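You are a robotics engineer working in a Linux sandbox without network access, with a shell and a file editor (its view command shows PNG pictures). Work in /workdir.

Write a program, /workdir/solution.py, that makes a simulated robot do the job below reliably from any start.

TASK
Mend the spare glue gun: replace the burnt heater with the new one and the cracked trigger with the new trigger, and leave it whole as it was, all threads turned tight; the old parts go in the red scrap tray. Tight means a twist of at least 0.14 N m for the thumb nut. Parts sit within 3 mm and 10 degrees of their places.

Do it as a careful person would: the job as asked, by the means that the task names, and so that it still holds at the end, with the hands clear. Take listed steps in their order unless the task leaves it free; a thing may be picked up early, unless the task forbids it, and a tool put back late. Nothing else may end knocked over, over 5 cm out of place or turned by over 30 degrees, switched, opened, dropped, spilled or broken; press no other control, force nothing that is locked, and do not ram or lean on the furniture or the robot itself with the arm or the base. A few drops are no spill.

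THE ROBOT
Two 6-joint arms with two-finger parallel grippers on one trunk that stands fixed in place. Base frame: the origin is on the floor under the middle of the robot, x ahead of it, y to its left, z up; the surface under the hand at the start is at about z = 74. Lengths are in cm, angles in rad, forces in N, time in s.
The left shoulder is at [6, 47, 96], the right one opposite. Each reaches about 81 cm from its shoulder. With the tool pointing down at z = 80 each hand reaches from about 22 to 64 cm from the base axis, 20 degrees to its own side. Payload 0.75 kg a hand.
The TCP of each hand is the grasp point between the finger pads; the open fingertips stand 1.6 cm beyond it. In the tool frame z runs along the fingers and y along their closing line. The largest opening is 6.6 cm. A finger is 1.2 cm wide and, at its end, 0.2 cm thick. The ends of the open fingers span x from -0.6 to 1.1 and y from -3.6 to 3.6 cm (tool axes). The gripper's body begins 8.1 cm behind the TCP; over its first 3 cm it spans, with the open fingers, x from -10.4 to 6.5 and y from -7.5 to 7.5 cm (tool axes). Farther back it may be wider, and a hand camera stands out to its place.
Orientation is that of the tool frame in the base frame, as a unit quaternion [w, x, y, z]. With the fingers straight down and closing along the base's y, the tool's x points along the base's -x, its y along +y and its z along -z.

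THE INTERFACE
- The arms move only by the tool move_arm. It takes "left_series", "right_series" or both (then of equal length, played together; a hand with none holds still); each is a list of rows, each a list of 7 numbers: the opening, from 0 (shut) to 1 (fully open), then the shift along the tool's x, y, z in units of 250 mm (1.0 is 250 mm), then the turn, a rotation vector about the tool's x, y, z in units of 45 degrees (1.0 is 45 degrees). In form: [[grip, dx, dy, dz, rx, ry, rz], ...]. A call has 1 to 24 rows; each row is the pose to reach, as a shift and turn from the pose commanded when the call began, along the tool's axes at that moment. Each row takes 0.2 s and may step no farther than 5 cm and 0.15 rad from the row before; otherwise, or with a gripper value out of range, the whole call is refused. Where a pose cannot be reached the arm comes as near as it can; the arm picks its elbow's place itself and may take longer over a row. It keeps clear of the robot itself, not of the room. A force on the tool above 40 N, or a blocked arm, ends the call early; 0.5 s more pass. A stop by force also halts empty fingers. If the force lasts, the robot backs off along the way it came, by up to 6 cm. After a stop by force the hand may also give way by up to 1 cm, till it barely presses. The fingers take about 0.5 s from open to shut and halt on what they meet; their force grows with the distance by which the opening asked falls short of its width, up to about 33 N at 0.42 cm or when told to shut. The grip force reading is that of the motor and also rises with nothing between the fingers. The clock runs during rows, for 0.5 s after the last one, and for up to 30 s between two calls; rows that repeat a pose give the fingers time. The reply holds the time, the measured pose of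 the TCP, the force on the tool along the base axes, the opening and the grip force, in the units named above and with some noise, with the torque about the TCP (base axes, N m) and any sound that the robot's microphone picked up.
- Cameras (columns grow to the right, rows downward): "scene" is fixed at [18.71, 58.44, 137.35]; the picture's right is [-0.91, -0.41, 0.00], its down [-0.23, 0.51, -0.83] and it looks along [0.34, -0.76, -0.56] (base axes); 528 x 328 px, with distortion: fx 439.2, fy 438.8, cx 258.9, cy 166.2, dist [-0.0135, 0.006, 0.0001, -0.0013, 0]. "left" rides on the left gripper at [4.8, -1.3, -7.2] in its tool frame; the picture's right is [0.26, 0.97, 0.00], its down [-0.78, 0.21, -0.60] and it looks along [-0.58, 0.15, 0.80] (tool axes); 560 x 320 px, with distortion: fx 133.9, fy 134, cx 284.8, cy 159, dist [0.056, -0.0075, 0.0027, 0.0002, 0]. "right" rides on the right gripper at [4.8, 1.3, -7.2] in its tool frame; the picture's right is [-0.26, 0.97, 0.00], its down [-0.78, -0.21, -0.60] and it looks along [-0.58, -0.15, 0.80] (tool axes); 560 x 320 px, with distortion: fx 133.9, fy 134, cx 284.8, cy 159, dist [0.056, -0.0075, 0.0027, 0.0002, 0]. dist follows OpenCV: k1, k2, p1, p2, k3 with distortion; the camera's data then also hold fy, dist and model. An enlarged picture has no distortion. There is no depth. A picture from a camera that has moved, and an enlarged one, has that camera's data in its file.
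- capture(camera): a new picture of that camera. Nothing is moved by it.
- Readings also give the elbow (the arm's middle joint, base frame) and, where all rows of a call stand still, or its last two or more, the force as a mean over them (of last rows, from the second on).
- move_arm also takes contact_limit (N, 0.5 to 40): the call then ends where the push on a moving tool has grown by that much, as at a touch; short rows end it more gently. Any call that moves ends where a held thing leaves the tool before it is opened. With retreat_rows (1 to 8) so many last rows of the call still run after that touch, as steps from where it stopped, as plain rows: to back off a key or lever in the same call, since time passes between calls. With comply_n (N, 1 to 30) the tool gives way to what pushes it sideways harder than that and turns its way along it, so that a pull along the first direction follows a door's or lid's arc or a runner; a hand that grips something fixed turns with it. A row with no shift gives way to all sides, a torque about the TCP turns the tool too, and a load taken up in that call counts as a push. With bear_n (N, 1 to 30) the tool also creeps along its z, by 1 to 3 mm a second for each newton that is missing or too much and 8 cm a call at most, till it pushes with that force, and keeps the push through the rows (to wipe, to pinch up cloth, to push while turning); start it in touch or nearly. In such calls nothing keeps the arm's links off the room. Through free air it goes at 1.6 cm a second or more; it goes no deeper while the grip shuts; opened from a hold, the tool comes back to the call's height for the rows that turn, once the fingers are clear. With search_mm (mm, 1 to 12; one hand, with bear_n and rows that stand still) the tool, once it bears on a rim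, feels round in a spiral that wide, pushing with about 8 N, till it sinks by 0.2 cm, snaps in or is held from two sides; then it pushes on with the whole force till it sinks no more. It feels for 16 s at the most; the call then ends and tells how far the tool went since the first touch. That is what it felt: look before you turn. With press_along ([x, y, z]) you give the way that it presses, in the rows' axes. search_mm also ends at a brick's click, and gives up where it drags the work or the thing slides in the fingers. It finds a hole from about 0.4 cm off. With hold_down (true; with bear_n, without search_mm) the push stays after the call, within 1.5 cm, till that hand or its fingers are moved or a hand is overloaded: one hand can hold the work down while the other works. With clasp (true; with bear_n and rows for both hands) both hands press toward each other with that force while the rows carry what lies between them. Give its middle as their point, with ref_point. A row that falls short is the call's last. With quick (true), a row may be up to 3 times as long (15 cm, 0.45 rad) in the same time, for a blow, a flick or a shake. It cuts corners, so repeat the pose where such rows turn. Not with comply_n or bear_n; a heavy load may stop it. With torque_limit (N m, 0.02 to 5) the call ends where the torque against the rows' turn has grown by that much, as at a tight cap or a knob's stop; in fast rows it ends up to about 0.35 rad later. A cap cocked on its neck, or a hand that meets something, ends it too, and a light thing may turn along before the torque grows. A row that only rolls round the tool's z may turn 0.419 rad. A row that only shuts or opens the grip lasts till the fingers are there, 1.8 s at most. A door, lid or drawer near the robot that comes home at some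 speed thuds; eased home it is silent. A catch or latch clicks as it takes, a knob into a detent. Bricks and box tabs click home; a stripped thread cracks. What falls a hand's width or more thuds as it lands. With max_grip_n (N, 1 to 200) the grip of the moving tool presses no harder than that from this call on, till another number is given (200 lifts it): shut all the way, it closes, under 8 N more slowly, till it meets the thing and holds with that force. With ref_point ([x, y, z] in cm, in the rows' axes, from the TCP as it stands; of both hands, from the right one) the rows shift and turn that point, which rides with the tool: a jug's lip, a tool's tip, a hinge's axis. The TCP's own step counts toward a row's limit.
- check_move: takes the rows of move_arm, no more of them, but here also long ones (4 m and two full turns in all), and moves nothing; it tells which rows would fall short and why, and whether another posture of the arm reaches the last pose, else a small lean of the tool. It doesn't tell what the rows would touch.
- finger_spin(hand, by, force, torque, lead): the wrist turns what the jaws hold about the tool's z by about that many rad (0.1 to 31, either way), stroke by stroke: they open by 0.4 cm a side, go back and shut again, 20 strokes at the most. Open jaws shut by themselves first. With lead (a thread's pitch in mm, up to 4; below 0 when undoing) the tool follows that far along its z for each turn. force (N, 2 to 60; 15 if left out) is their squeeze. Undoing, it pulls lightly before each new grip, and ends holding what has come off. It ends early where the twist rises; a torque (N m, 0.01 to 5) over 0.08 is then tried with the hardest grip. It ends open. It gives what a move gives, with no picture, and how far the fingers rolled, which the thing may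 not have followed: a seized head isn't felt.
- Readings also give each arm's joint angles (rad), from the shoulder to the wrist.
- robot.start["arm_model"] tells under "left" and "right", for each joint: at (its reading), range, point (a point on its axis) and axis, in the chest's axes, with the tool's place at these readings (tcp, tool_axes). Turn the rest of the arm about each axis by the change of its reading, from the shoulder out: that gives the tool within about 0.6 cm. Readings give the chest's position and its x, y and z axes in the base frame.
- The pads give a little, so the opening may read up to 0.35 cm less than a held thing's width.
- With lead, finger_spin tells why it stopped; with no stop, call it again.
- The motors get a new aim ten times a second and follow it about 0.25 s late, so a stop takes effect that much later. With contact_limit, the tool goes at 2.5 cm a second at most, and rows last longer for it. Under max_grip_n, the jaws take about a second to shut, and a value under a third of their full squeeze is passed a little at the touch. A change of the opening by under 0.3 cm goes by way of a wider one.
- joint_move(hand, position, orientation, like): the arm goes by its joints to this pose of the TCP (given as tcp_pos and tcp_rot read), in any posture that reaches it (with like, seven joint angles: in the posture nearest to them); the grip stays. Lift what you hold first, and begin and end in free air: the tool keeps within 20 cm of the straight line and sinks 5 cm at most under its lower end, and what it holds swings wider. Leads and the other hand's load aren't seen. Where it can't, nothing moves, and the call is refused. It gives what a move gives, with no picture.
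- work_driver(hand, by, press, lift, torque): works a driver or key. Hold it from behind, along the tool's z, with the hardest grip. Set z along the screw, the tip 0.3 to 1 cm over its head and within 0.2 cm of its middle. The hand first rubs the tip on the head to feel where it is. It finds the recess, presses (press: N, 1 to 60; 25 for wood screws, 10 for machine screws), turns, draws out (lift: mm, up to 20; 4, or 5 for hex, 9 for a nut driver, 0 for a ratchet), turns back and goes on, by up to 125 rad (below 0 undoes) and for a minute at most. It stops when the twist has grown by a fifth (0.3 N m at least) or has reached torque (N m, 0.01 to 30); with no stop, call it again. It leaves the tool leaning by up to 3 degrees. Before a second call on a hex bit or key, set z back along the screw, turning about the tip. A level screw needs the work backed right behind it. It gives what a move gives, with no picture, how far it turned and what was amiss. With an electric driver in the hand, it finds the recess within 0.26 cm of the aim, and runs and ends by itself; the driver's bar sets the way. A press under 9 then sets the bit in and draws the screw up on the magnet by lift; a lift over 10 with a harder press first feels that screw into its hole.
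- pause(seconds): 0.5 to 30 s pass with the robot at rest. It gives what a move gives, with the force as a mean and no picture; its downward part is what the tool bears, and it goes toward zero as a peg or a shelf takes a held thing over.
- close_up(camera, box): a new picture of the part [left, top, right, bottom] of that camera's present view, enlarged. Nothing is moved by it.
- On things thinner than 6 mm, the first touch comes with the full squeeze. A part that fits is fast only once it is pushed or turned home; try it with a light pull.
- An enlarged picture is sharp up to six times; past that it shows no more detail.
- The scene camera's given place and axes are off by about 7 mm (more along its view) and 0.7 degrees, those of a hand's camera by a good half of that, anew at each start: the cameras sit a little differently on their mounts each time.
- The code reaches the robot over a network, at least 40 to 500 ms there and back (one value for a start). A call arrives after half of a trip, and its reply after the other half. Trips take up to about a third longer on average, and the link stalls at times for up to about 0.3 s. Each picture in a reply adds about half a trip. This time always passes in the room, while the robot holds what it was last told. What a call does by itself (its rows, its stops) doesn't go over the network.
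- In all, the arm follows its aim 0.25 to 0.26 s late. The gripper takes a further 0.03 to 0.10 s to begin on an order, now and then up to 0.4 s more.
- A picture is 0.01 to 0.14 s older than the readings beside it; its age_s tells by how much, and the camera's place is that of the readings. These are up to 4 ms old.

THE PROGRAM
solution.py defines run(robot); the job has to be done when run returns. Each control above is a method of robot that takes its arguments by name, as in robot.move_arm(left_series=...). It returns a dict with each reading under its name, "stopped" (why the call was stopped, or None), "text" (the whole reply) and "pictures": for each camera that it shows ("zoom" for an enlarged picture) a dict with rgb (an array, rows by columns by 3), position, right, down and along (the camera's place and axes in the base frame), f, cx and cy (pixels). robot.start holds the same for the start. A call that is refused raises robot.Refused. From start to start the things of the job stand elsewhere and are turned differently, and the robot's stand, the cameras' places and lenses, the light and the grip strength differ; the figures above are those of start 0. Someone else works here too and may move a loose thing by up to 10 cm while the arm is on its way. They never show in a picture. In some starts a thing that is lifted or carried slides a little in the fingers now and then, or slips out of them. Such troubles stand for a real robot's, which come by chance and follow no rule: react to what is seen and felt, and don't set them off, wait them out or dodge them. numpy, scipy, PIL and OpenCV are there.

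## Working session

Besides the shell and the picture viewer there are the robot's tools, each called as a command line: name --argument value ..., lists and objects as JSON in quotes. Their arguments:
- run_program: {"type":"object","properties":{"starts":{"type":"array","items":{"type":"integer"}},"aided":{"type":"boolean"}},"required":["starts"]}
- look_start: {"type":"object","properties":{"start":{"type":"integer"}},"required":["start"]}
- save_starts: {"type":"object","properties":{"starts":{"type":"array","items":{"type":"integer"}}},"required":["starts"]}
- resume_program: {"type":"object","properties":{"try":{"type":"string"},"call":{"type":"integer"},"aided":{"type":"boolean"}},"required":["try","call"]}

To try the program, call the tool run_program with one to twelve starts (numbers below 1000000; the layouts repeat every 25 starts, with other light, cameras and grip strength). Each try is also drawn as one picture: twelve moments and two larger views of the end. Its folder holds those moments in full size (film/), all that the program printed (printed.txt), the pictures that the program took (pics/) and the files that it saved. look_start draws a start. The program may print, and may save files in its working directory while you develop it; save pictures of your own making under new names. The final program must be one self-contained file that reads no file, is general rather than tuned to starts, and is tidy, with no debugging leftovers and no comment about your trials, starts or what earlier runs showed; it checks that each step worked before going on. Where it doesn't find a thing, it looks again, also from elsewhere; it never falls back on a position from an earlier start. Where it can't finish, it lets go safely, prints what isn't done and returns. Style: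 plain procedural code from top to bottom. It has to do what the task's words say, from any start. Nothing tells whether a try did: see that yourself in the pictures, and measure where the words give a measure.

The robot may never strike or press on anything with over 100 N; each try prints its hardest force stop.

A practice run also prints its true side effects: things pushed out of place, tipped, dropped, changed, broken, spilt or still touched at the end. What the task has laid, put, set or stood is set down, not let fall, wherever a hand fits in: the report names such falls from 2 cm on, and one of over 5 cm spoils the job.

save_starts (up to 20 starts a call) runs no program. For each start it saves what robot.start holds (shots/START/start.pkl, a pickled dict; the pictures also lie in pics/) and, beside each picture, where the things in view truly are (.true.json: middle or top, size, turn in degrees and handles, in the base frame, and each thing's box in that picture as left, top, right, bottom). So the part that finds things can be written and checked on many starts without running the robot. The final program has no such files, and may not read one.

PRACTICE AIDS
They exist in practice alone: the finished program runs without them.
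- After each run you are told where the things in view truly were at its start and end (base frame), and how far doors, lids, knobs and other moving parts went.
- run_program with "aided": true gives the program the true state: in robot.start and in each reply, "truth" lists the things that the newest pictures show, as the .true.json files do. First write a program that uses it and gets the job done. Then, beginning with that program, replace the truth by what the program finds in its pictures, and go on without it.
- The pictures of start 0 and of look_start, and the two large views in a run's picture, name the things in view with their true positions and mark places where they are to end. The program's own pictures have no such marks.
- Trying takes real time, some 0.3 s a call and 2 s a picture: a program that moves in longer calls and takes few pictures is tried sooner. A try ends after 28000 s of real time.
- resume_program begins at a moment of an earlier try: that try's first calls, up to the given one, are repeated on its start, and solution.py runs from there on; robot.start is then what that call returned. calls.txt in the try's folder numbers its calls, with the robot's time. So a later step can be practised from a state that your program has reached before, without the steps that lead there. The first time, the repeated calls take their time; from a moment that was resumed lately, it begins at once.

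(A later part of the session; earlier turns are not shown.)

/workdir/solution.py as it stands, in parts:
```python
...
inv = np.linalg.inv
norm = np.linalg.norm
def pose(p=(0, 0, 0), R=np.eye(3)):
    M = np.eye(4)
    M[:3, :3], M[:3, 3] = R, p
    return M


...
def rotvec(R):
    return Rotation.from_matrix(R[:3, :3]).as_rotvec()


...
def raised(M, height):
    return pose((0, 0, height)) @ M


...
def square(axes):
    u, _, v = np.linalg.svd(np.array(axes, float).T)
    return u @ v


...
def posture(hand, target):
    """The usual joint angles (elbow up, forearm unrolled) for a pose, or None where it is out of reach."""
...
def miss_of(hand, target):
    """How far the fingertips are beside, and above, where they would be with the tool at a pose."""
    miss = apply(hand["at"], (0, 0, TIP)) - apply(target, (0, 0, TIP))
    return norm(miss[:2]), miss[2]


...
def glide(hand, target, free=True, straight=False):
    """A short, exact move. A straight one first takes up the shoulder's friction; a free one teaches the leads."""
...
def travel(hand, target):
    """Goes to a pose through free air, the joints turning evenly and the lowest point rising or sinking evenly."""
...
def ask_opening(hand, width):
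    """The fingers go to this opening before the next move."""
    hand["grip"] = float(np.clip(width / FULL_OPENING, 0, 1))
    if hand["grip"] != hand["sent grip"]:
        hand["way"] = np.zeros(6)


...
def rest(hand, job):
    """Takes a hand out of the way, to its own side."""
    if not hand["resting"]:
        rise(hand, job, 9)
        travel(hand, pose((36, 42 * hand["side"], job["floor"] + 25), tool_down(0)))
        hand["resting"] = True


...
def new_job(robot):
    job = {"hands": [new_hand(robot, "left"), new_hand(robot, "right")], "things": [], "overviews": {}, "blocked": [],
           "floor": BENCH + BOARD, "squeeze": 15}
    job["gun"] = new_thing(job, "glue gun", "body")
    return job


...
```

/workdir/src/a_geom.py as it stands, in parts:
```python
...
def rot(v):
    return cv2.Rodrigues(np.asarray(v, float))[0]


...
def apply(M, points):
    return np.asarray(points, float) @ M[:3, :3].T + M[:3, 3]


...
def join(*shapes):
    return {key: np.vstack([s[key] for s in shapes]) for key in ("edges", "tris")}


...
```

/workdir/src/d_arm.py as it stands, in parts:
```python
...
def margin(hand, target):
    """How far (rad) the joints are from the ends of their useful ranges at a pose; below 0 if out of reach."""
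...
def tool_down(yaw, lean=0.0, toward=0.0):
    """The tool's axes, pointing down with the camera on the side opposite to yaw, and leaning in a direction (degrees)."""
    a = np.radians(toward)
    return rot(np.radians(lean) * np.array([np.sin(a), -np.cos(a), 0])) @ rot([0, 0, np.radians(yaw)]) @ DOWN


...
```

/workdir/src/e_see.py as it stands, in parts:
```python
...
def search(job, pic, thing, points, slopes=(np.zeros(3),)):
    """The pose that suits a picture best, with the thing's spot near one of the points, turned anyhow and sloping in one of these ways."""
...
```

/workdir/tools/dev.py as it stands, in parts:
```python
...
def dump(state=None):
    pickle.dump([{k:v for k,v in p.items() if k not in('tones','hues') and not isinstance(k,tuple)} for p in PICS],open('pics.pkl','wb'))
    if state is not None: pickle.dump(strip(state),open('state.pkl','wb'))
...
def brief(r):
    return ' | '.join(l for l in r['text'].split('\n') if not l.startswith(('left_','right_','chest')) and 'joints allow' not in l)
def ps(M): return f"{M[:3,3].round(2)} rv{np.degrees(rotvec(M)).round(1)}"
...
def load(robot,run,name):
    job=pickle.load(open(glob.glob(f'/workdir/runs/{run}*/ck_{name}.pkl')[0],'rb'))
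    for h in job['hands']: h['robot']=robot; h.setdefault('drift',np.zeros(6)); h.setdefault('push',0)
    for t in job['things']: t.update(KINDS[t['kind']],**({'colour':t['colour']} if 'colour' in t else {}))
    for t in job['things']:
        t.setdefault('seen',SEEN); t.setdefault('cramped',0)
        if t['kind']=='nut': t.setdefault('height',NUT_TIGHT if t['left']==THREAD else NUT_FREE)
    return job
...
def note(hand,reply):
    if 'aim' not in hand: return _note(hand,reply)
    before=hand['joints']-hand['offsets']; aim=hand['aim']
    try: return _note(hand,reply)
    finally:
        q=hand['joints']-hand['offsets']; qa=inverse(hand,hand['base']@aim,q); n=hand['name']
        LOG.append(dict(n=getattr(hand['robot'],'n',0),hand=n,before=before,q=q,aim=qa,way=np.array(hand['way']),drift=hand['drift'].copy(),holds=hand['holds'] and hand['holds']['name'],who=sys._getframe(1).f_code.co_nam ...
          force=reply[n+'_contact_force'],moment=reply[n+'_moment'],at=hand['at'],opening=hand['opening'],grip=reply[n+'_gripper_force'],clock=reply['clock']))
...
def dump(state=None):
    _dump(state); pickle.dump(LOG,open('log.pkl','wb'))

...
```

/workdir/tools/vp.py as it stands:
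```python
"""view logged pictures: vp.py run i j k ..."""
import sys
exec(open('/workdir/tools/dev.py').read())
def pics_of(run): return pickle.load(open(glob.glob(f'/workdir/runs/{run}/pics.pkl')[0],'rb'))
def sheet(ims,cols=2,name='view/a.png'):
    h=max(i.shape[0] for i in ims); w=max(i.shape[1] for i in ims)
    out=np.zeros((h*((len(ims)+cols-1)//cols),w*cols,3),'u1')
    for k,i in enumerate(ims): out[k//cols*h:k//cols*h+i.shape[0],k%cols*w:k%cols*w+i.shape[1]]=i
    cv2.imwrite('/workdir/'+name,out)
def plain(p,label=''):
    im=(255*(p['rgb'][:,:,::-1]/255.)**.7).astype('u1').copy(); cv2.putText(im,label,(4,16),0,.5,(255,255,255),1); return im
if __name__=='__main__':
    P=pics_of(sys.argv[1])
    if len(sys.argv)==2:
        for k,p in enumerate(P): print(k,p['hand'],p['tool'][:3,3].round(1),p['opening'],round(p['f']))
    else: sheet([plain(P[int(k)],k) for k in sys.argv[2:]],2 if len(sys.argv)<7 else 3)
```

```bash
cd /workdir; cat > /tmp/t3.py <<'E'
import pickle,glob,numpy as np
np.set_printoptions(suppress=True,linewidth=200)
L=pickle.load(open('runs/031_start109/log.pkl','rb'))
for l in L:
    if 238<l['n']<262: print(l['n'],l['hand'],l['who'],l['q'].round(3),(l['aim']-l['q']).round(3) if l['aim'] is not None else None,l['at'][:3,3].round(2),l['force'])
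rows=[]
for d in sorted(glob.glob('/workdir/runs/0[34]*/log.pkl')):
    L=pickle.load(open(d,'rb'))
    for l in L:
        if abs(l['q'][0])>1.1 and l['aim'] is not None: rows.append((round(abs(l['q'][0]),2),d.split('/')[-2],l['n'],l['hand'],l['who'],l['q'].round(2).tolist(),(l['aim']-l['q']).round(3).tolist(),l['at'][:3,3].round(1).tolist()))
rows.sort(reverse=True)
seen=set()
for r in rows:
    k=(r[1],r[0])
    if k in seen: continue
    seen.add(k); print(*r)
    if len(seen)>45: break
E
python3 /tmp/t3.py; grep -n "\[2[3-6][0-9]\]" runs/031_start109/printed.txt | cut -c1-400 | head
```

```text
240 right aim_joints [ 1.3    1.059  0.774 -0.212  1.042 -2.588] [ 0.002 -0.045  0.005 -0.001 -0.005 -0.   ] [26.56 13.99 79.21] [2.1, 8.9, -3.0]
241 right aim_joints [ 1.3    1.058  0.777 -0.211  1.042 -2.59 ] [ 0.001 -0.014 -0.007 -0.001 -0.     0.001] [26.56 13.91 79.12] [-1.2, -3.6, 0.1]
243 right play [ 1.3    1.073  0.783 -0.214  1.017 -2.583] [-0.    -0.006  0.001  0.001 -0.005 -0.007] [26.53 13.97 78.1 ] [0.4, -1.7, 2.1]
244 right aim_joints [ 1.3    1.075  0.78  -0.209  1.021 -2.587] [ 0.    -0.005 -0.002 -0.003 -0.011 -0.005] [26.5  13.96 78.06] [-2.7, -7.1, 4.7]
245 right aim_joints [ 1.301  1.078  0.775 -0.21   1.024 -2.589] [-0.001 -0.008  0.003 -0.005 -0.014  0.001] [26.47 13.99 78.04] [-2.3, -7.9, 5.4]
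246 right aim_joints [ 1.3    1.077  0.778 -0.207  1.018 -2.592] [-0.003 -0.025  0.007 -0.008 -0.008  0.003] [26.46 14.03 78.  ] [0.1, 3.4, 5.4]
247 right aim_joints [ 1.3    1.072  0.787 -0.212  1.013 -2.585] [-0.    -0.002 -0.003 -0.003 -0.003 -0.   ] [26.52 13.97 78.07] [-0.5, -4.4, 7.7]
248 right aim_joints [ 1.3    1.072  0.787 -0.212  1.013 -2.585] [-0.    -0.002 -0.015 -0.     0.001 -0.003] [26.51 13.98 78.09] [-1.9, -8.3, 4.3]
249 right aim_joints [ 1.3    1.072  0.786 -0.212  1.013 -2.587] [-0.     0.001 -0.017 -0.001  0.    -0.001] [26.5  13.99 78.09] [-0.2, -3.3, 5.9]
250 right aim_joints [ 1.3    1.073  0.785 -0.212  1.014 -2.587] [-0.     0.001 -0.016 -0.001 -0.    -0.001] [26.5  14.   78.09] [-1.6, -2.7, 6.1]
251 right play [ 1.3    1.073  0.785 -0.212  1.014 -2.587] [-0.     0.    -0.016 -0.001  0.    -0.001] [26.5  14.   78.08] [-1.7, -2.4, 5.8]
252 right play [ 1.3    1.012  0.772 -0.196  1.091 -2.607] [-0.    -0.037 -0.022 -0.003  0.004 -0.005] [26.35 13.87 81.95] [-0.5, 0.7, -2.9]
253 right play [ 1.301  1.013  0.77  -0.205  1.094 -2.608] [-0.001 -0.001 -0.02  -0.001  0.002  0.001] [26.46 13.85 81.98] [-1.9, -3.7, -0.2]
254 right aim_joints [ 1.301  1.043  0.787 -0.21   1.044 -2.591] [-0.004 -0.003 -0.01  -0.     0.004 -0.003] [26.48 13.9  79.76] [0.4, 0.9, 1.5]
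256 right aim_joints [ 1.301  1.066  0.763 -0.212  1.059 -2.598] [-0.001 -0.011 -0.009 -0.001 -0.005 -0.005] [26.53 13.85 79.06] [-2.6, -7.2, 0.7]
258 right play [ 1.3    1.075  0.779 -0.217  1.022 -2.588] [-0.    -0.003 -0.004  0.001 -0.004  0.001] [26.58 13.97 78.14] [-0.1, -1.1, 3.4]
259 right aim_joints [ 1.299  1.076  0.779 -0.207  1.018 -2.594] [ 0.002 -0.001 -0.018 -0.004  0.     0.003] [26.53 14.   78.05] [-2.1, -7.9, 4.7]
260 right aim_joints [ 1.301  1.078  0.776 -0.216  1.021 -2.594] [ 0.002 -0.003 -0.014 -0.001  0.001  0.007] [26.53 14.02 78.07] [-2.3, -9.1, 4.4]
261 right aim_joints [ 1.301  1.078  0.774 -0.215  1.02  -2.596] [-0.004 -0.001 -0.007  0.001 -0.002  0.012] [26.54 14.07 78.08] [-1.1, -0.5, 7.2]
1.3 031_start109 264 right play [1.3, 1.01, 0.75, -0.19, 1.12, -2.62] [-0.001, -0.036, -0.023, -0.001, 0.003, -0.001] [26.4, 14.0, 82.8]
1.22 032_start134 226 right aim_joints [1.22, 0.85, 1.14, -0.13, 0.96, -2.7] [-0.003, -0.006, -0.001, -0.004, -0.003, 0.005] [28.3, 7.3, 80.1]
1.21 032_start134 232 right play [1.21, 0.8, 1.14, -0.11, 1.02, -2.72] [-0.001, -0.039, -0.01, -0.003, -0.006, 0.002] [28.2, 6.9, 82.8]
1.19 041_start236 405 right play [1.19, 1.03, 0.71, -0.2, 1.27, -2.71] [-0.002, -0.021, 0.013, -0.006, -0.012, 0.009] [29.6, 9.0, 81.8]
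1.19 040_start236 162 right play [1.19, 1.0, 0.77, -0.21, 1.25, -2.71] [0.0, -0.001, -0.031, 0.001, 0.013, -0.001] [29.7, 8.4, 81.9]
1.19 032_start113 252 left play [1.19, 0.9, 0.85, -0.38, 1.43, -1.47] [-0.0, -0.033, -0.023, -0.002, 0.007, -0.007] [34.1, -1.9, 86.0]
1.19 031_start111 192 right aim_joints [1.19, 1.05, 0.82, -0.22, 1.13, -2.68] [-0.003, -0.001, -0.023, -0.0, 0.012, -0.004] [30.0, 8.5, 77.4]
1.18 041_start236 414 right play [1.18, 0.53, 1.6, -0.29, 0.92, -2.13] [-0.004, -0.028, -0.007, 0.0, -0.001, -0.001] [26.2, -3.8, 83.6]
1.18 040_start236 173 right aim_joints [1.18, 1.0, 0.75, -0.21, 1.25, -2.71] [-0.0, -0.048, 0.001, -0.002, -0.008, 0.004] [30.1, 8.8, 82.3]
1.18 032_start113 242 left play [1.18, 0.96, 0.88, -0.36, 1.37, -1.46] [-0.001, -0.011, -0.002, -0.004, -0.004, 0.001] [33.9, -1.5, 81.8]
1.18 031_start111 199 right aim_joints [1.18, 0.99, 0.77, -0.22, 1.22, -2.7] [0.0, -0.04, -0.016, 0.002, 0.006, -0.001] [30.1, 8.8, 82.3]
1.16 040_start239 343 right play [1.16, 0.89, 0.98, -0.08, 1.14, -2.68] [-0.003, -0.004, -0.009, -0.001, 0.001, -0.001] [30.6, 6.0, 81.9]
1.15 040_start239 351 right aim_joints [1.15, 0.88, 0.97, -0.07, 1.16, -2.69] [-0.002, -0.043, -0.014, 0.004, 0.003, -0.006] [30.7, 6.0, 83.0]
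1.14 038_start200 423 right aim_joints [1.14, 0.96, 0.79, -0.04, 1.26, -2.69] [0.0, -0.038, -0.019, 0.0, 0.012, -0.002] [32.4, 7.0, 82.8]
1.13 040_start233 265 left play [1.13, 0.8, 1.07, 0.1, 0.89, 2.62] [0.001, -0.046, -0.004, -0.007, -0.002, 0.009] [31.8, -9.4, 85.8]
1.13 038_start200 240 right aim_joints [1.13, 0.99, 0.76, -0.04, 1.25, -2.68] [0.0, -0.041, -0.015, -0.0, 0.003, -0.004] [32.9, 7.5, 82.3]
1.12 038_start207 404 right play [1.12, 0.95, 0.84, -0.02, 1.32, -2.77] [-0.003, -0.051, 0.016, 0.003, -0.013, 0.004] [31.0, 4.4, 82.0]
1.12 032_start113 413 right aim_joints [1.12, 0.84, 1.04, -0.11, 1.19, -2.75] [-0.0, -0.038, -0.022, -0.0, 0.012, -0.002] [31.9, 4.3, 82.9]
1.11 041_start236 320 right play [1.11, 0.72, 1.27, -0.15, 1.14, 0.17] [0.002, -0.031, -0.023, 0.001, 0.01, 0.001] [29.4, -0.6, 82.7]
1.11 040_start233 436 left play [1.11, 0.79, 1.21, 0.17, 0.83, 2.53] [0.003, -0.042, -0.007, -0.003, -0.004, 0.008] [31.5, -6.6, 81.8]
1.11 040_start231 347 right play [1.11, 0.93, 0.9, -0.12, 1.24, -2.16] [-0.003, -0.009, -0.01, -0.005, -0.007, 0.006] [33.9, 3.8, 81.9]
1.11 038_start207 412 right aim_joints [1.11, 0.94, 0.84, -0.02, 1.34, -2.77] [-0.001, -0.039, -0.021, 0.001, 0.01, -0.001] [31.3, 4.1, 82.9]
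1.11 038_start201 205 right play [1.11, 0.92, 0.9, 0.04, 1.28, -2.78] [-0.003, -0.009, -0.018, -0.002, 0.006, 0.004] [31.2, 3.4, 82.1]
1.11 032_start134 247 right play [1.11, 0.93, 0.96, -0.27, 0.9, -2.59] [-0.004, -0.05, 0.012, -0.004, -0.01, 0.003] [38.1, 8.4, 81.8]
1.11 032_start113 331 left play [1.11, 1.03, 0.87, 0.17, 0.89, 2.62] [0.0, -0.028, -0.006, -0.0, -0.006, 0.0] [32.5, -10.8, 78.0]
1.11 031_start109 282 right aim_joints [1.11, 0.95, 0.99, -0.29, 0.85, -2.54] [0.001, -0.007, -0.005, -0.0, -0.002, -0.003] [38.3, 8.2, 79.8]
1.1 041_start236 317 right aim_joints [1.1, 0.82, 1.28, -0.14, 1.04, 0.16] [0.005, -0.01, -0.005, -0.008, -0.007, 0.006] [29.1, -0.8, 77.0]
1.1 040_start233 434 left aim_joints [1.1, 0.88, 1.23, 0.19, 0.73, 2.5] [0.007, -0.005, -0.006, 0.005, -0.004, -0.007] [31.7, -6.4, 77.0]
1.1 040_start231 355 right aim_joints [1.1, 1.0, 0.93, -0.13, 1.15, -2.14] [0.002, -0.008, -0.008, -0.003, 0.006, -0.0] [34.1, 3.6, 77.3]
1.1 038_start207 204 right aim_joints [1.1, 0.98, 0.87, -0.01, 1.27, -2.77] [0.001, -0.012, 0.006, -0.003, -0.01, 0.006] [31.7, 3.9, 80.0]
1.1 038_start201 450 right aim_joints [1.1, 0.91, 0.88, 0.03, 1.3, -2.78] [0.0, -0.035, -0.028, -0.001, 0.015, 0.003] [31.7, 3.5, 83.2]
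1.1 032_start134 248 right aim_joints [1.1, 0.95, 0.97, -0.28, 0.87, -2.57] [-0.003, -0.009, 0.004, 0.002, -0.009, -0.003] [38.5, 8.1, 80.5]
1.1 032_start113 332 left play [1.1, 0.97, 0.82, 0.16, 1.01, 2.64] [0.001, -0.054, 0.01, 0.0, -0.015, 0.006] [32.6, -10.9, 82.8]
1.1 031_start109 295 right aim_joints [1.1, 0.92, 0.98, -0.28, 0.9, -2.58] [0.001, -0.043, -0.011, -0.004, -0.002, 0.005] [38.4, 7.9, 81.8]
```

```bash
cd /workdir; cat > tools/probe.py <<'E'
exec(open('/workdir/tools/dev.py').read())
def rows_to(hand,Ms):
    out=[]
    for M in Ms:
        D=inv(hand['aim'])@M
        out.append([1.0,*map(float,D[:3,3]/25),*map(float,rotvec(D)/(np.pi/4))])
    return out
def run(robot):
    job=new_job(robot); L,Rh=job['hands']
    rest(Rh,job)
    j=json.load(open('/workdir/runs/042_start240/pics/537_zoom.json'))
    T=pose(j['position'],square([j[a] for a in('right','down','along')]))@inv(L['mount'])
    ask_opening(L,2.4)
    travel(L,raised(T,6))
    glide(L,raised(T,1.0))
    print(ps(L['at']))
    for dz in (0,-.5,-1,-1.5,-2,-2.5):
        r=robot.check_move(left_series=rows_to(L,[raised(T,dz)])); print(dz,r['text'][:600])
    for dz in (0.5,0,-.4,-.8,-1.2):
        M=raised(T,dz); x,y,z,w=Rotation.from_matrix(M[:3,:3]).as_quat()
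        try:
            r=robot.joint_move(hand='left',position=M[:3,3].tolist(),orientation=[w,x,y,z],like=np.insert(posture(L,M),2,0).tolist()); L['aim']=M; note(L,r)
            print('jm',dz,ps(L['at']),r['left_contact_force'],brief(r))
        except robot.Refused as e: print('jm refused',dz,e)
    glide(L,raised(T,1))
    for k in range(3):
        for dz in (0,-.7,-1.1):
            for i in range(3):
                r=glide(L,raised(T,dz)); print('glide',dz,np.round(miss_of(L,raised(T,dz)),2),round(norm(rotvec(inv(L['at'])@T)),3),r['left_contact_force'],L['joints'].round(3),L['drift'].round(3),brief(r)[:200])
        break
E
printf "exec(open('/workdir/tools/probe.py').read())\n" > solution.py; python3 - <<'E'
import json
for t in json.load(open('/workdir/shots/15/pics/000_scene.true.json' if __import__('os').path.exists('/workdir/shots/15/pics/000_scene.true.json') else __import__('glob').glob('/workdir/shots/15/**/*scene*.true.json',recursive=True)[0])): print(t)
E
```

```text
time_s
things
```

run_program --starts '[240]'

```text
start 240: the program ran to its end; ended at 28 s after 25 calls; force stops 0; side effects: none; picture: runs/043_start240/film.png
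truly, at the start (base frame, cm): new heater middle [50.0, -15.6, 76.2], turned -105.0 degrees; new trigger middle [30.6, -17.2, 76.2], turned 108.0 degrees; glue gun cover middle [43.2, -0.7, 77.3], turned -90.0 degrees; thumb nut middle [49.4, -1.5, 78.7], turned -90.0 degrees; thumb nut middle [38.8, -6.2, 78.7], turned -90.0 degrees; burnt heater middle [48.2, 4.4, 76.5], turned -90.0 degrees; cracked trigger middle [43.2, -1.6, 76.4], turned -90.0 degrees; red scrap tray top [33.5, -28.5, 75.6], turned 90.0 degrees; beige project board middle [40.5, 0.0, 75.0], turned -90.0 degrees; glue gun body middle [43.2, -0.8, 77.1], turned -90.0 degrees; red scrap tray middle [33.5, -28.5, 76.4], turned -90.0 degrees; glue gun leaflet middle [72.8, -3.3, 87.3], turned -80.0 degrees
truly, at the end (base frame, cm): new heater middle [50.0, -15.6, 76.2], turned -105.0 degrees; new trigger middle [30.6, -17.2, 76.2], turned 108.0 degrees; glue gun cover middle [43.2, -0.7, 77.3], turned -90.0 degrees; thumb nut middle [49.4, -1.5, 78.7], turned -90.0 degrees; thumb nut middle [38.8, -6.2, 78.7], turned -90.0 degrees; burnt heater middle [48.2, 4.4, 76.5], turned -90.0 degrees; cracked trigger middle [43.2, -1.6, 76.4], turned -90.0 degrees; red scrap tray top [33.5, -28.5, 75.6], turned 90.0 degrees; beige project board middle [40.5, 0.0, 75.0], turned -90.0 degrees; glue gun body middle [43.2, -0.8, 77.1], turned -90.0 degrees; red scrap tray middle [33.5, -28.5, 76.4], turned -90.0 degrees; glue gun leaflet middle [72.8, -3.3, 87.3], turned -80.0 degrees
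4 cm and 0.0 rad; no clear posture reaches the last pose from here; it does with the tool turned by [-0.07, 0.244, -0.07] rad about the base axes)
jm 0.5 [29.51 -7.35 78.54] rv[166.9 -43.1  31. ] [-0.2, 2.0, 2.2] clock: 11.1
jm 0 [29.48 -7.25 78.05] rv[167.3 -43.4  30.7] [-0.4, 3.4, 3.6] clock: 12.2
jm -0.4 [29.49 -7.4  78.03] rv[166.7 -43.8  31. ] [-0.1, 2.0, 5.7] clock: 13.3
jm -0.8 [29.51 -7.5  78.06] rv[166.5 -43.8  31. ] [0.7, 1.2, 4.6] clock: 14.4 | stops so far: 1 | stopped (left hand): the arm was blocked (hand on the robot's body); the commanded pose is now the measured one
jm -1.2 [29.51 -7.56 78.11] rv[166.3 -44.1  31. ] [-0.2, 1.1, 2.3] clock: 15.5 | stops so far: 2 | stopped (left hand): the arm was blocked (hand on the robot's body); the commanded pose is now the measured one
glide 0 [0.19 0.1 ] 0.01 [0.8, -0.5, 1.8] [ 1.245  0.883  1.143 -0.329  0.851 -2.213] [-0.     0.002 -0.002 -0.001  0.004 -0.003] clock: 17.8 | stops so far: 2
glide 0 [ 0.05 -0.02] 0.002 [-0.4, -0.7, -0.2] [ 1.245  0.884  1.143 -0.335  0.86  -2.212] [-0.    -0.006 -0.002  0.     0.003 -0.003] clock: 18.9 | stops so far: 2
glide 0 [ 0.06 -0.  ] 0.002 [0.2, -2.0, -0.8] [ 1.245  0.883  1.145 -0.335  0.858 -2.21 ] [-0.    -0.006 -0.002  0.001  0.004 -0.003] clock: 20.1 | stops so far: 2
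glide -0.7 [0.27 0.49] 0.014 [-0.1, -0.4, 0.8] [ 1.244  0.888  1.145 -0.334  0.838 -2.21 ] [ 0.    -0.001 -0.002 -0.001  0.007 -0.003] clock: 21.2 | stops so far: 2
glide -0.7 [0.08 0.31] 0.005 [-0.8, 2.1, 2.1] [ 1.245  0.893  1.141 -0.339  0.852 -2.204] [ 0.    -0.001 -0.002 -0.001  0.007 -0.003] clock: 22.9 | stops so far: 2
glide -0.7 [0.07 0.21] 0.007 [2.5, -3.6, 8.1] [ 1.245  0.891  1.148 -0.338  0.841 -2.203] [ 0.    -0.001 -0.002 -0.001  0.007 -0.003] clock: 24.0 | stops so far: 2
glide -1.1 [0.22 0.65] 0.013 [-2.0, 5.9, 8.0] [ 1.246  0.895  1.14  -0.341  0.844 -2.215] [ 0.    -0.001 -0.002 -0.001  0.007 -0.003] clock: 25.1 | stops so far: 2
glide -1.1 [0.3 0.7] 0.016 [0.2, 1.7, 4.2] [ 1.247  0.895  1.138 -0.339  0.843 -2.218] [ 0.    -0.001 -0.002 -0.001  0.007 -0.003] clock: 26.2 | stops so far: 3 | stopped (left hand): the arm was blocked (hand on the robot's body); the commanded pose is now the measured one
glide -1.1 [0.3  0.71] 0.014 [-0.6, 1.1, 4.1] [ 1.247  0.895  1.138 -0.339  0.844 -2.216] [ 0.    -0.001 -0.002 -0.001  0.007 -0.003] clock: 27.4 | stops so far: 4 | stopped (left hand): the arm was blocked (hand on the robot's body); the commanded pose is now the measured one
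```

```bash
cd /workdir; cat runs/043_start240/printed.txt | cut -c1-500 | head -20; python3 - <<'E'
import pickle,numpy as np
s=pickle.load(open('shots/15/start.pkl','rb'))
m=s['arm_model']['left']
for k in m: print(k,np.round(m[k],2).tolist())
print([k for k in s])
E
```

```text
[29.61 -7.59 79.64] rv[166.5 -42.1  31.6]
0 every row is in reach
-0.5 left hand would fall short: row 1 (row 1: the arm would meet the robot's body; short by 0.5 cm and 0.0 rad; no clear posture reaches the last pose from here; it does with the tool turned by [-0.209, 0.122, -0.105] rad about the base axes)
-1 left hand would fall short: row 1 (row 1: the arm would meet the robot's body; short by 1.1 cm and 0.0 rad; no clear posture reaches the last pose from here; it does with the tool turned by [-0.209, 0.122, -0.105] rad about the base axes)
-1.5 left hand would fall short: row 1 (row 1: the arm would meet the robot's body; short by 1.5 cm and 0.0 rad; no clear posture reaches the last pose from here; it does with the tool turned by [-0.07, 0.244, -0.07] rad about the base axes)
-2 left hand would fall short: row 1 (row 1: the arm would meet the robot's body; short by 2.0 cm and 0.0 rad; no clear posture reaches the last pose from here; it does with the tool turned by [-0.07, 0.244, -0.07] rad about the base axes)
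-2.5 left hand would fall short: row 1 (row 1: the arm would meet the robot's body; short by 2.4 cm and 0.0 rad; no clear posture reaches the last pose from here; it does with the tool turned by [-0.07, 0.244, -0.07] rad about the base axes)
jm 0.5 [29.51 -7.35 78.54] rv[166.9 -43.1  31. ] [-0.2, 2.0, 2.2] clock: 11.1
jm 0 [29.48 -7.25 78.05] rv[167.3 -43.4  30.7] [-0.4, 3.4, 3.6] clock: 12.2
jm -0.4 [29.49 -7.4  78.03] rv[166.7 -43.8  31. ] [-0.1, 2.0, 5.7] clock: 13.3
jm -0.8 [29.51 -7.5  78.06] rv[166.5 -43.8  31. ] [0.7, 1.2, 4.6] clock: 14.4 | stops so far: 1 | stopped (left hand): the arm was blocked (hand on the robot's body); the commanded pose is now the measured one
jm -1.2 [29.51 -7.56 78.11] rv[166.3 -44.1  31. ] [-0.2, 1.1, 2.3] clock: 15.5 | stops so far: 2 | stopped (left hand): the arm was blocked (hand on the robot's body); the commanded pose is now the measured one
glide 0 [0.19 0.1 ] 0.01 [0.8, -0.5, 1.8] [ 1.245  0.883  1.143 -0.329  0.851 -2.213] [-0.     0.002 -0.002 -0.001  0.004 -0.003] clock: 17.8 | stops so far: 2
glide 0 [ 0.05 -0.02] 0.002 [-0.4, -0.7, -0.2] [ 1.245  0.884  1.143 -0.335  0.86  -2.212] [-0.    -0.006 -0.002  0.     0.003 -0.003] clock: 18.9 | stops so far: 2
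glide 0 [ 0.06 -0.  ] 0.002 [0.2, -2.0, -0.8] [ 1.245  0.883  1.145 -0.335  0.858 -2.21 ] [-0.    -0.006 -0.002  0.001  0.004 -0.003] clock: 20.1 | stops so far: 2
glide -0.7 [0.27 0.49] 0.014 [-0.1, -0.4, 0.8] [ 1.244  0.888  1.145 -0.334  0.838 -2.21 ] [ 0.    -0.001 -0.002 -0.001  0.007 -0.003] clock: 21.2 | stops so far: 2
glide -0.7 [0.08 0.31] 0.005 [-0.8, 2.1, 2.1] [ 1.245  0.893  1.141 -0.339  0.852 -2.204] [ 0.    -0.001 -0.002 -0.001  0.007 -0.003] clock: 22.9 | stops so far: 2
glide -0.7 [0.07 0.21] 0.007 [2.5, -3.6, 8.1] [ 1.245  0.891  1.148 -0.338  0.841 -2.203] [ 0.    -0.001 -0.002 -0.001  0.007 -0.003] clock: 24.0 | stops so far: 2
glide -1.1 [0.22 0.65] 0.013 [-2.0, 5.9, 8.0] [ 1.246  0.895  1.14  -0.341  0.844 -2.215] [ 0.    -0.001 -0.002 -0.001  0.007 -0.003] clock: 25.1 | stops so far: 2
glide -1.1 [0.3 0.7] 0.016 [0.2, 1.7, 4.2] [ 1.247  0.895  1.138 -0.339  0.843 -2.218] [ 0.    -0.001 -0.002 -0.001  0.007 -0.003] clock: 26.2 | stops so far: 3 | stopped (left hand): the arm was blocked (hand on the robot's body); the commanded pose is now the measured one
at [1.07, 0.4, 0.0, 1.03, 0.0, 1.74, 1.07]
range [[-3.05, 3.05], [-1.82, 1.22], [0.0, 0.0], [0.03, 3.11], [-3.05, 3.05], [-1.83, 2.2], [-3.05, 3.05]]
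point [[6.0, 47.0, -4.8], [6.0, 47.0, 0.0], [6.0, 47.0, 0.0], [14.18, 31.96, 25.34], [23.64, 14.58, 28.27], [28.37, 5.89, 29.74], [28.27, 6.04, 19.27]]
axis [[0.0, 0.0, -1.0], [0.88, 0.48, 0.0], [0.0, 0.0, 0.0], [0.88, 0.48, 0.0], [-0.47, 0.87, -0.15], [0.88, 0.48, -0.0], [0.01, -0.01, 1.0]]Traceback (most recent call last):
  File "<stdin>", line 4, in <module>
    return _wrapfunc(a, 'round', decimals=decimals, out=out)
    return _wrapit(obj, method, *args, **kwds)
    result = getattr(arr, method)(*args, **kwds)
numpy._core._exceptions._UFuncOutputCastingError: Cannot cast ufunc 'multiply' output from dtype('float64') to dtype('bool') with casting rule 'same_kind'
```

View /workdir/runs/043_start240/film.png

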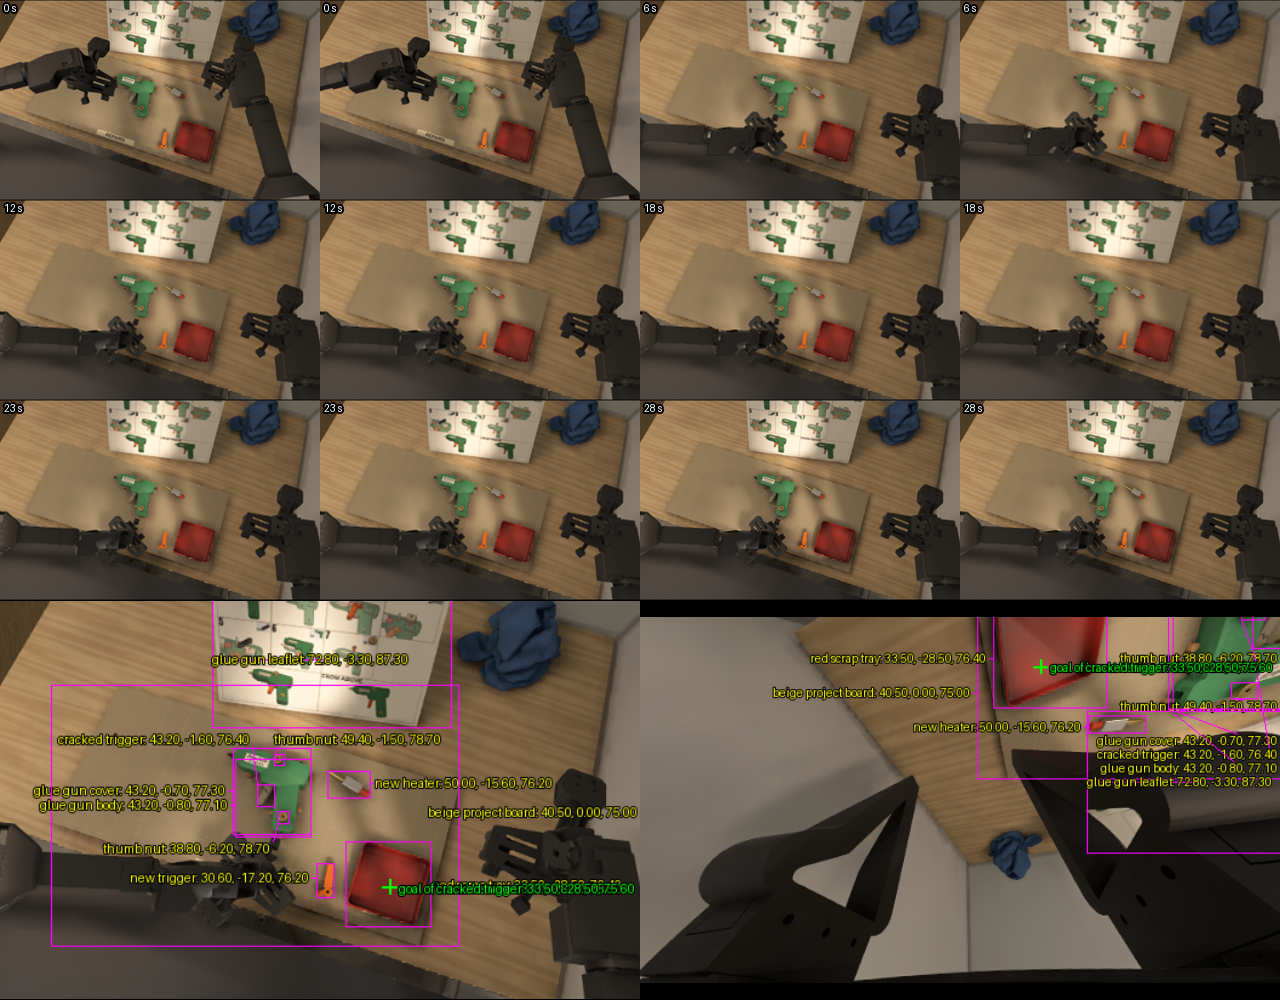

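```bash
cd /workdir; cat > tools/probe.py <<'E'
exec(open('/workdir/tools/dev.py').read())
def rows_to(hand,Ms):
    out=[]
    for M in Ms:
        D=inv(hand['aim'])@M
        out.append([1.0,*map(float,D[:3,3]/25),*map(float,rotvec(D)/(np.pi/4))])
    return out
def run(robot):
    job=new_job(robot); L,Rh=job['hands']; out=[]; t0=time.time()
    for H,O,ys in ((L,Rh,(-4,22)),(Rh,L,(-8,))):
        H['resting']=False; rest(O,job)
        travel(H,pose((38,8*H['side'],92),tool_down(0)))
        for y in ys:
            for z in (77,80,84):
                for yaw in range(0,360,30):
                    for lean in (0,15,-15,30,-30):
                        if z==80 and lean<0 or H is Rh and (z==80 or abs(lean)==15): continue
                        Ms=[pose((x,y,z),tool_down(yaw,lean,yaw)) for x in np.arange(39,15.5,-1.0)]
                        Ms=[M for M in Ms if margin(H,M)>-0.05]
                        if not Ms: continue
                        if time.time()-t0>420: continue
                        try: r=robot.check_move(**{H['name']+'_series':rows_to(H,Ms)})['text']
                        except robot.Refused as e: r='REFUSED '+str(e)
                        out.append((H['name'],y,z,yaw,lean,Ms,r))
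    pickle.dump(out,open('probe.pkl','wb')); print(len(out),time.time()-t0); print(out[0][-1]); print(out[7][-1])
E
```

```text
(no output)
```

run_program --starts '[240]'

```text
start 240: the program ran to its end; ended at 155 s after 371 calls; force stops 0; side effects: none; picture: runs/044_start240/film.png
truly, at the start (base frame, cm): new heater middle [50.0, -15.6, 76.2], turned -105.0 degrees; new trigger middle [30.6, -17.2, 76.2], turned 108.0 degrees; glue gun cover middle [43.2, -0.7, 77.3], turned -90.0 degrees; thumb nut middle [49.4, -1.5, 78.7], turned -90.0 degrees; thumb nut middle [38.8, -6.2, 78.7], turned -90.0 degrees; burnt heater middle [48.2, 4.4, 76.5], turned -90.0 degrees; cracked trigger middle [43.2, -1.6, 76.4], turned -90.0 degrees; red scrap tray top [33.5, -28.5, 75.6], turned 90.0 degrees; beige project board middle [40.5, 0.0, 75.0], turned -90.0 degrees; glue gun body middle [43.2, -0.8, 77.1], turned -90.0 degrees; red scrap tray middle [33.5, -28.5, 76.4], turned -90.0 degrees; glue gun leaflet middle [72.8, -3.3, 87.3], turned -80.0 degrees
truly, at the end (base frame, cm): new heater middle [50.0, -15.6, 76.2], turned -105.0 degrees; new trigger middle [30.6, -17.2, 76.2], turned 108.0 degrees; glue gun cover middle [43.2, -0.7, 77.3], turned -90.0 degrees; thumb nut middle [49.4, -1.5, 78.7], turned -90.0 degrees; thumb nut middle [38.8, -6.2, 78.7], turned -90.0 degrees; burnt heater middle [48.2, 4.4, 76.5], turned -90.0 degrees; cracked trigger middle [43.2, -1.6, 76.4], turned -90.0 degrees; red scrap tray top [33.5, -28.5, 75.6], turned 90.0 degrees; glue gun body middle [43.2, -0.8, 77.1], turned -90.0 degrees; beige project board middle [40.5, 0.0, 75.0], turned -90.0 degrees; red scrap tray middle [33.5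, -28.5, 76.4], turned -90.0 degrees; glue gun leaflet middle [72.8, -3.3, 87.3], turned -80.0 degrees
367 343.1922974586487
left hand would fall short: row 19, 20, 21, 22 (row 19: the arm would meet the robot's body; short by 1.3 cm and 0.0 rad; no clear posture reaches the last pose from here)
left hand would fall short: row 16, 17, 18, 19, 20, 21 (row 16: the arm would meet the robot's body; short by 0.7 cm and 0.0 rad; no clear posture reaches the last pose from here)
```

```bash
cd /workdir; cat > /tmp/t4.py <<'E'
__name__='t'; exec(open('/workdir/tools/vp.py').read())
import re
O=pickle.load(open('runs/044_start240/probe.pkl','rb'))
tab={}
for h,y,z,yaw,lean,Ms,r in O:
    m=re.search(r"\(row (\d+): ([^;]*); short by ([\d.]+)",r)
    if not m: s='<%.0f'%Ms[-1][0,3]
    elif 'body' in m[2]: s='%.1f'%(Ms[int(m[1])-1][0,3]+min(float(m[3]),1.0))
    else: s='?'+m[2][:9]+'%.0f'%Ms[int(m[1])-1][0,3]
    tab.setdefault((h,y,z,lean),{})[yaw]=s
for k in sorted(tab): print(k,' '.join('%6s'%tab[k].get(y,'-') for y in range(0,360,30)))
E
python3 /tmp/t4.py
```

```text
('left', -4, 77, -30)   19.0   20.6   22.6   24.9 ?joint 6 a33 ?joint 6 a39 ?joint 6 a39   32.0      -      -      -   18.0
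('left', -4, 77, -15)   19.0   21.7   23.4   23.7 ?joint 6 a31 ?joint 6 a39   21.5   24.0   24.6   23.5   23.4   21.8
('left', -4, 77, 0)   20.0   23.0   24.0   23.5 ?joint 6 a29 ?joint 6 a37   20.0   22.8   24.0   23.5   24.0   23.0
('left', -4, 77, 15)   24.9   24.0   24.7   23.5 ?joint 6 a26 ?joint 6 a28   18.8   21.6   23.0   23.7   24.8   24.5
('left', -4, 77, 30)   27.0   25.5      -      -      - ?joint 6 a17   18.4   20.5   22.6   24.7   26.0   26.9
('left', -4, 80, 0)   19.0   21.6   22.9   22.7 ?joint 6 a29 ?joint 6 a37   19.0   21.8   23.0   22.7   22.9   21.6
('left', -4, 80, 15)   20.0   22.5   23.5   23.0 ?joint 6 a26 ?joint 6 a28   18.5   21.0   22.5   23.0   23.6   22.4
('left', -4, 80, 30)   22.0   24.4   19.0      -      - ?joint 6 a19   18.6   20.4   22.0   23.4   24.8   24.0
('left', -4, 84, -30)   18.4   20.0   20.9   21.0 ?joint 6 a32 ?joint 6 a39 ?joint 6 a39   18.9   19.0      -      -   19.8
('left', -4, 84, -15)   18.6   20.0   20.9   21.0 ?joint 6 a30 ?joint 6 a39   17.5   19.0   20.5   21.0   21.0   20.0
('left', -4, 84, 0)   18.5   20.0   21.0   21.0 ?joint 6 a29 ?joint 6 a37   17.9   19.5   20.8   21.0   21.0   20.0
('left', -4, 84, 15)   18.0   19.8   21.0   21.0 ?joint 6 a25 ?joint 6 a28   18.0   19.8   21.0   21.0   20.9   19.9
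('left', -4, 84, 30)   17.7   19.5   19.0      -      - ?joint 6 a19   18.0   20.0   21.0   21.0   20.8   19.4
('left', 22, 77, -30)   18.9   20.6   22.6    <30      -      - ?joint 6 a39   32.0   27.0   25.0   22.7   20.6
('left', 22, 77, -15)   19.0   21.8   23.4   23.7    <27 ?joint 6 a39   21.5   24.0   24.7   23.7   23.4   21.8
('left', 22, 77, 0)   20.4   22.9   24.0   23.7   18.0 ?joint 6 a39   20.0   22.8   24.0   23.7   24.0   22.9
('left', 22, 77, 15)   25.5   23.8   24.7   23.7    <26 ?joint 6 a39   18.9   21.6   23.4   23.7    <27   25.0
('left', 22, 77, 30)   27.4   25.9   26.6   25.0    <27 ?joint 6 a38   18.4   20.5   22.6    <30      -      -
('left', 22, 80, 0)   19.4   21.8   23.0   23.0   18.0 ?joint 6 a39   19.5   21.9   23.0   23.0   23.0   21.8
('left', 22, 80, 15)   20.5   22.8   23.9   23.0 ?joint 6 a16 ?joint 6 a39   18.6   21.0   22.7   23.0   23.9   22.7
('left', 22, 80, 30)   22.5   24.7   25.0   23.5    <27 ?joint 6 a38   18.6   20.4   22.0    <25    <36      -
('left', 22, 84, -30)   19.0   20.6   21.0   21.0    <30 ?joint 6 a39 ?joint 6 a39   19.5   20.9   21.0   21.0   20.5
('left', 22, 84, -15)   19.0   20.5   21.0   21.0 ?joint 6 a18 ?joint 6 a39   17.8   19.6   20.9   21.0   21.0   20.5
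('left', 22, 84, 0)   18.5   20.0   21.0   21.0 ?joint 6 a17 ?joint 6 a39   18.0   19.8   21.0   21.0   21.0   20.0
('left', 22, 84, 15)   18.4   20.0   21.0   21.4 ?joint 6 a16 ?joint 6 a39   18.0   20.0   21.0   21.4   21.0   20.0
('left', 22, 84, 30)   18.0   20.0   21.0   21.5    <26 ?joint 6 a39   18.6   20.0   21.0   21.5    <30   19.9
('right', -8, 77, -30)   18.6   20.4   22.5   24.9   27.0   31.9 ?joint 6 a39 ?joint 6 a39    <39   24.9   22.5   20.4
('right', -8, 77, 0)   20.0   22.7   23.9   23.5   23.8   22.6 ?joint 6 a39 ?joint 6 a39 ?joint 6 a24   23.4   23.9   22.7
('right', -8, 77, 30)   27.0   26.7    <39   24.9   22.5   20.0   18.0 ?joint 6 a37 ?joint 6 a22   24.9   26.4   25.7
('right', -8, 84, -30)   19.0   20.5   21.0   21.0   20.8   19.4 ?joint 6 a39 ?joint 6 a39 ?joint 6 a27   21.0   21.0   20.6
('right', -8, 84, 0)   18.4   20.0   21.0   21.0   20.8   19.6 ?joint 6 a39 ?joint 6 a39 ?joint 6 a24   21.0   21.0   20.0
('right', -8, 84, 30)   18.0   20.0   21.0   21.4   21.0   20.0   18.5 ?joint 6 a38 ?joint 6 a22   21.4   21.0   20.0
```

```bash
cd /workdir; cat >> /tmp/t4.py <<'E'
D=[(h,y,z,lean,yaw,float(s)) for (h,y,z,lean),d in tab.items() for yaw,s in d.items() if s[0].isdigit()]
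def pred(P,Xf,Zt,z,yaw,lean):
    Q=apply(pose((0,0,z),tool_down(yaw,lean,yaw)),P)
    low=Q[:,2]<Zt
    return (Xf-Q[low,0]).max() if low.any() else 0
def seg(a,b,n=6): return np.linspace(a,b,n)
P=np.array([(-10.4,0,-8.1),(7.2,3.5,-6.8),(7.2,-3.5,-6.8),(0,7.5,-8.1),(0,-7.5,-8.1),(0,3.6,1.6),(0,-3.6,1.6)])
P2=np.vstack([seg((0,s*3.6,1.6),p) for s in (1,-1) for p in [(-10.4,0,-8.1),(7.2,s*3.5,-6.8),(0,s*7.5,-8.1)]])
P3=np.array([(-10.4,2,-8.1),(-10.4,-2,-8.1),(7.2,3.5,-6.8),(7.2,-3.5,-6.8),(0,7.5,-4),(0,-7.5,-4)])
for name,PP in (('P',P),('P2',P2),('P3',P3)):
  for Xf in (17.3,18):
    for Zt in (83,84,85,86):
        e=np.array([pred(PP,Xf,Zt,z,yaw,lean)-x for h,y,z,lean,yaw,x in D if x>22])
        print(name,Xf,Zt,e.min().round(1),np.percentile(e,[5,50,95]).round(1),e.max().round(1))
T=pose((29.69,-7.63,78.65),rot(np.radians([166.3,-42.6,31.7])))
print(apply(T,P).round(1))
E
python3 /tmp/t4.py | tail -32
```

```text
('right', -8, 84, 30)   18.0   20.0   21.0   21.4   21.0   20.0   18.5 ?joint 6 a38 ?joint 6 a22   21.4   21.0   20.0
P 17.3 83 -4.1 [-4.  -2.6  2.7] 4.4
P 17.3 84 -4.1 [-4.  -2.1  2.7] 4.4
P 17.3 85 -3.7 [-3.4 -0.1  3.8] 4.4
P 17.3 86 -3.4 [-2.6  0.   3.8] 4.4
P 18 83 -3.4 [-3.3 -1.9  3.4] 5.1
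P 18 84 -3.4 [-3.3 -1.4  3.4] 5.1
P 18 85 -3.0 [-2.7  0.6  4.5] 5.1
P 18 86 -2.7 [-1.9  0.7  4.5] 5.1
P2 17.3 83 -3.4 [-1.6 -0.5  2.7] 4.4
P2 17.3 84 -3.4 [-1.3 -0.1  2.7] 4.4
P2 17.3 85 -3.4 [-0.9  0.2  3.8] 4.4
P2 17.3 86 -3.4 [-0.9  0.3  3.8] 4.4
P2 18 83 -2.7 [-0.9  0.2  3.4] 5.1
P2 18 84 -2.7 [-0.6  0.6  3.4] 5.1
P2 18 85 -2.7 [-0.2  0.9  4.5] 5.1
P2 18 86 -2.7 [-0.2  1.   4.5] 5.1
P3 17.3 83 -23.9 [-23.   -0.1   2.7] 4.8
P3 17.3 84 -23.0 [-22.9   0.2   2.7] 4.8
P3 17.3 85 -2.4 [-1.5  0.8  3.8] 4.8
P3 17.3 86 -2.4 [-1.3  0.8  4.3] 4.8
P3 18 83 -23.9 [-23.    0.6   3.4] 5.5
P3 18 84 -23.0 [-22.9   0.9   3.4] 5.5
P3 18 85 -1.7 [-0.8  1.5  4.5] 5.5
P3 18 86 -1.7 [-0.6  1.5  5. ] 5.5
[[ 18.6  -1.5  82.4]
 [ 31.7 -12.7  87.6]
 [ 35.1  -6.6  87.6]
 [ 23.5 -12.8  86.2]
 [ 30.7   0.4  86.2]
 [ 28.5 -11.1  77.2]
 [ 31.9  -4.8  77.2]]
```

```bash
cd /workdir; cat >> /tmp/t4.py <<'E'
print('----')
B=np.array([(-10.4,2.5,-8.1),(-10.4,-2.5,-8.1),(7.2,3.5,-6.8),(7.2,-3.5,-6.8),(0,6.3,-4.5),(0,-6.3,-4.5),(-5.5,4.5,-6.5),(-5.5,-4.5,-6.5)])
def gap(M,B=B): return (apply(M,B)[:,::2]-(17.3,82.5)).max(1).min()
r=[(round(gap(pose((x,y,z),tool_down(yaw,lean,yaw))),1),round(gap(pose((x,y,z),tool_down(yaw,lean,yaw)),B[:6]),1),h,y,z,lean,yaw,x) for h,y,z,lean,yaw,x in D if x>23.6]
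r.sort(reverse=True)
for t in r[:14]+r[-5:]: print(t)
print(gap(T),gap(raised(T,-.5)))
print({tuple(np.round(pickle.load(open(f'shots/{k}/start.pkl','rb'))['chest position'],0)) for k in range(25)})
E
python3 /tmp/t4.py | sed -n '/----/,$p'
```

```text
----
(np.float64(2.1), np.float64(2.1), 'left', 22, 77, -30, 210, 32.0)
(np.float64(2.1), np.float64(2.1), 'left', -4, 77, -30, 210, 32.0)
(np.float64(2.0), np.float64(2.0), 'right', -8, 77, -30, 150, 31.9)
(np.float64(1.8), np.float64(1.8), 'left', 22, 80, 15, 300, 23.9)
(np.float64(1.8), np.float64(1.8), 'left', 22, 80, 15, 60, 23.9)
(np.float64(1.5), np.float64(1.5), 'left', 22, 77, 30, 60, 26.6)
(np.float64(1.4), np.float64(1.4), 'left', 22, 77, 30, 90, 25.0)
(np.float64(1.4), np.float64(1.4), 'left', 22, 77, -30, 270, 25.0)
(np.float64(1.3), np.float64(1.3), 'right', -8, 77, 30, 300, 26.4)
(np.float64(1.3), np.float64(1.3), 'right', -8, 77, 30, 270, 24.9)
(np.float64(1.3), np.float64(1.3), 'right', -8, 77, 30, 90, 24.9)
(np.float64(1.3), np.float64(1.3), 'right', -8, 77, -30, 270, 24.9)
(np.float64(1.3), np.float64(1.3), 'right', -8, 77, -30, 90, 24.9)
(np.float64(1.3), np.float64(1.3), 'left', -4, 77, -30, 90, 24.9)
(np.float64(-0.8), np.float64(-0.8), 'left', -4, 77, 15, 30, 24.0)
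(np.float64(-0.8), np.float64(-0.8), 'left', -4, 77, 15, 0, 24.9)
(np.float64(-1.5), np.float64(-1.5), 'left', 22, 77, 30, 30, 25.9)
(np.float64(-1.7), np.float64(-1.7), 'right', -8, 77, 30, 330, 25.7)
(np.float64(-1.9), np.float64(-1.9), 'left', -4, 77, 30, 30, 25.5)
0.09844123926182036 0.09844123926182036
{(np.float64(-0.0), np.float64(-0.0), np.float64(96.0))}
```

```bash
cd /workdir; cat >> /tmp/t4.py <<'E'
print('====')
for B in (np.array([(x,s*y,z) for x,y,z in ((-10.4,5,-8.1),(7.2,3.5,-6.8),(0,7.5,-4.5)) for s in (1,-1)]),np.array([(x,s*y,z) for x,y,z in ((-11.5,3.5,-8.1),(7.2,3.5,-6.8),(1,7.2,-4.0)) for s in (1,-1)])):
    r=sorted([(float(round(gap(pose((x,y,z),tool_down(yaw,lean,yaw)),B),1)),h,y,z,lean,yaw,x) for h,y,z,lean,yaw,x in D if x>23.6],reverse=True)
    print(r[:8],r[-2:],gap(T,B),gap(raised(T,-.5),B))
E
python3 /tmp/t4.py | sed -n '/====/,$p'
```

```text
====
[(1.8, 'left', 22, 80, 15, 300, 23.9), (1.8, 'left', 22, 80, 15, 60, 23.9), (1.5, 'left', 22, 77, 30, 60, 26.6), (1.3, 'right', -8, 77, 30, 300, 26.4), (0.9, 'left', 22, 77, -30, 210, 32.0), (0.9, 'left', -4, 77, 30, 300, 26.0), (0.9, 'left', -4, 77, -30, 210, 32.0), (0.8, 'right', -8, 77, -30, 150, 31.9)] [(-1.7, 'right', -8, 77, 30, 330, 25.7), (-1.9, 'left', -4, 77, 30, 30, 25.5)] -0.14090404657052602 -0.640904046570526
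[(1.5, 'left', 22, 77, 30, 60, 26.6), (1.3, 'right', -8, 77, 30, 300, 26.4), (1.1, 'left', 22, 80, 15, 300, 23.9), (1.1, 'left', 22, 80, 15, 60, 23.9), (1.0, 'left', 22, 77, 0, 240, 24.0), (1.0, 'left', -4, 77, 0, 240, 24.0), (0.9, 'left', -4, 77, 30, 300, 26.0), (0.8, 'right', -8, 77, 0, 120, 23.8)] [(-1.7, 'right', -8, 77, 30, 330, 25.7), (-1.9, 'left', -4, 77, 30, 30, 25.5)] -0.5485397372891043 -1.0485397372891043
```

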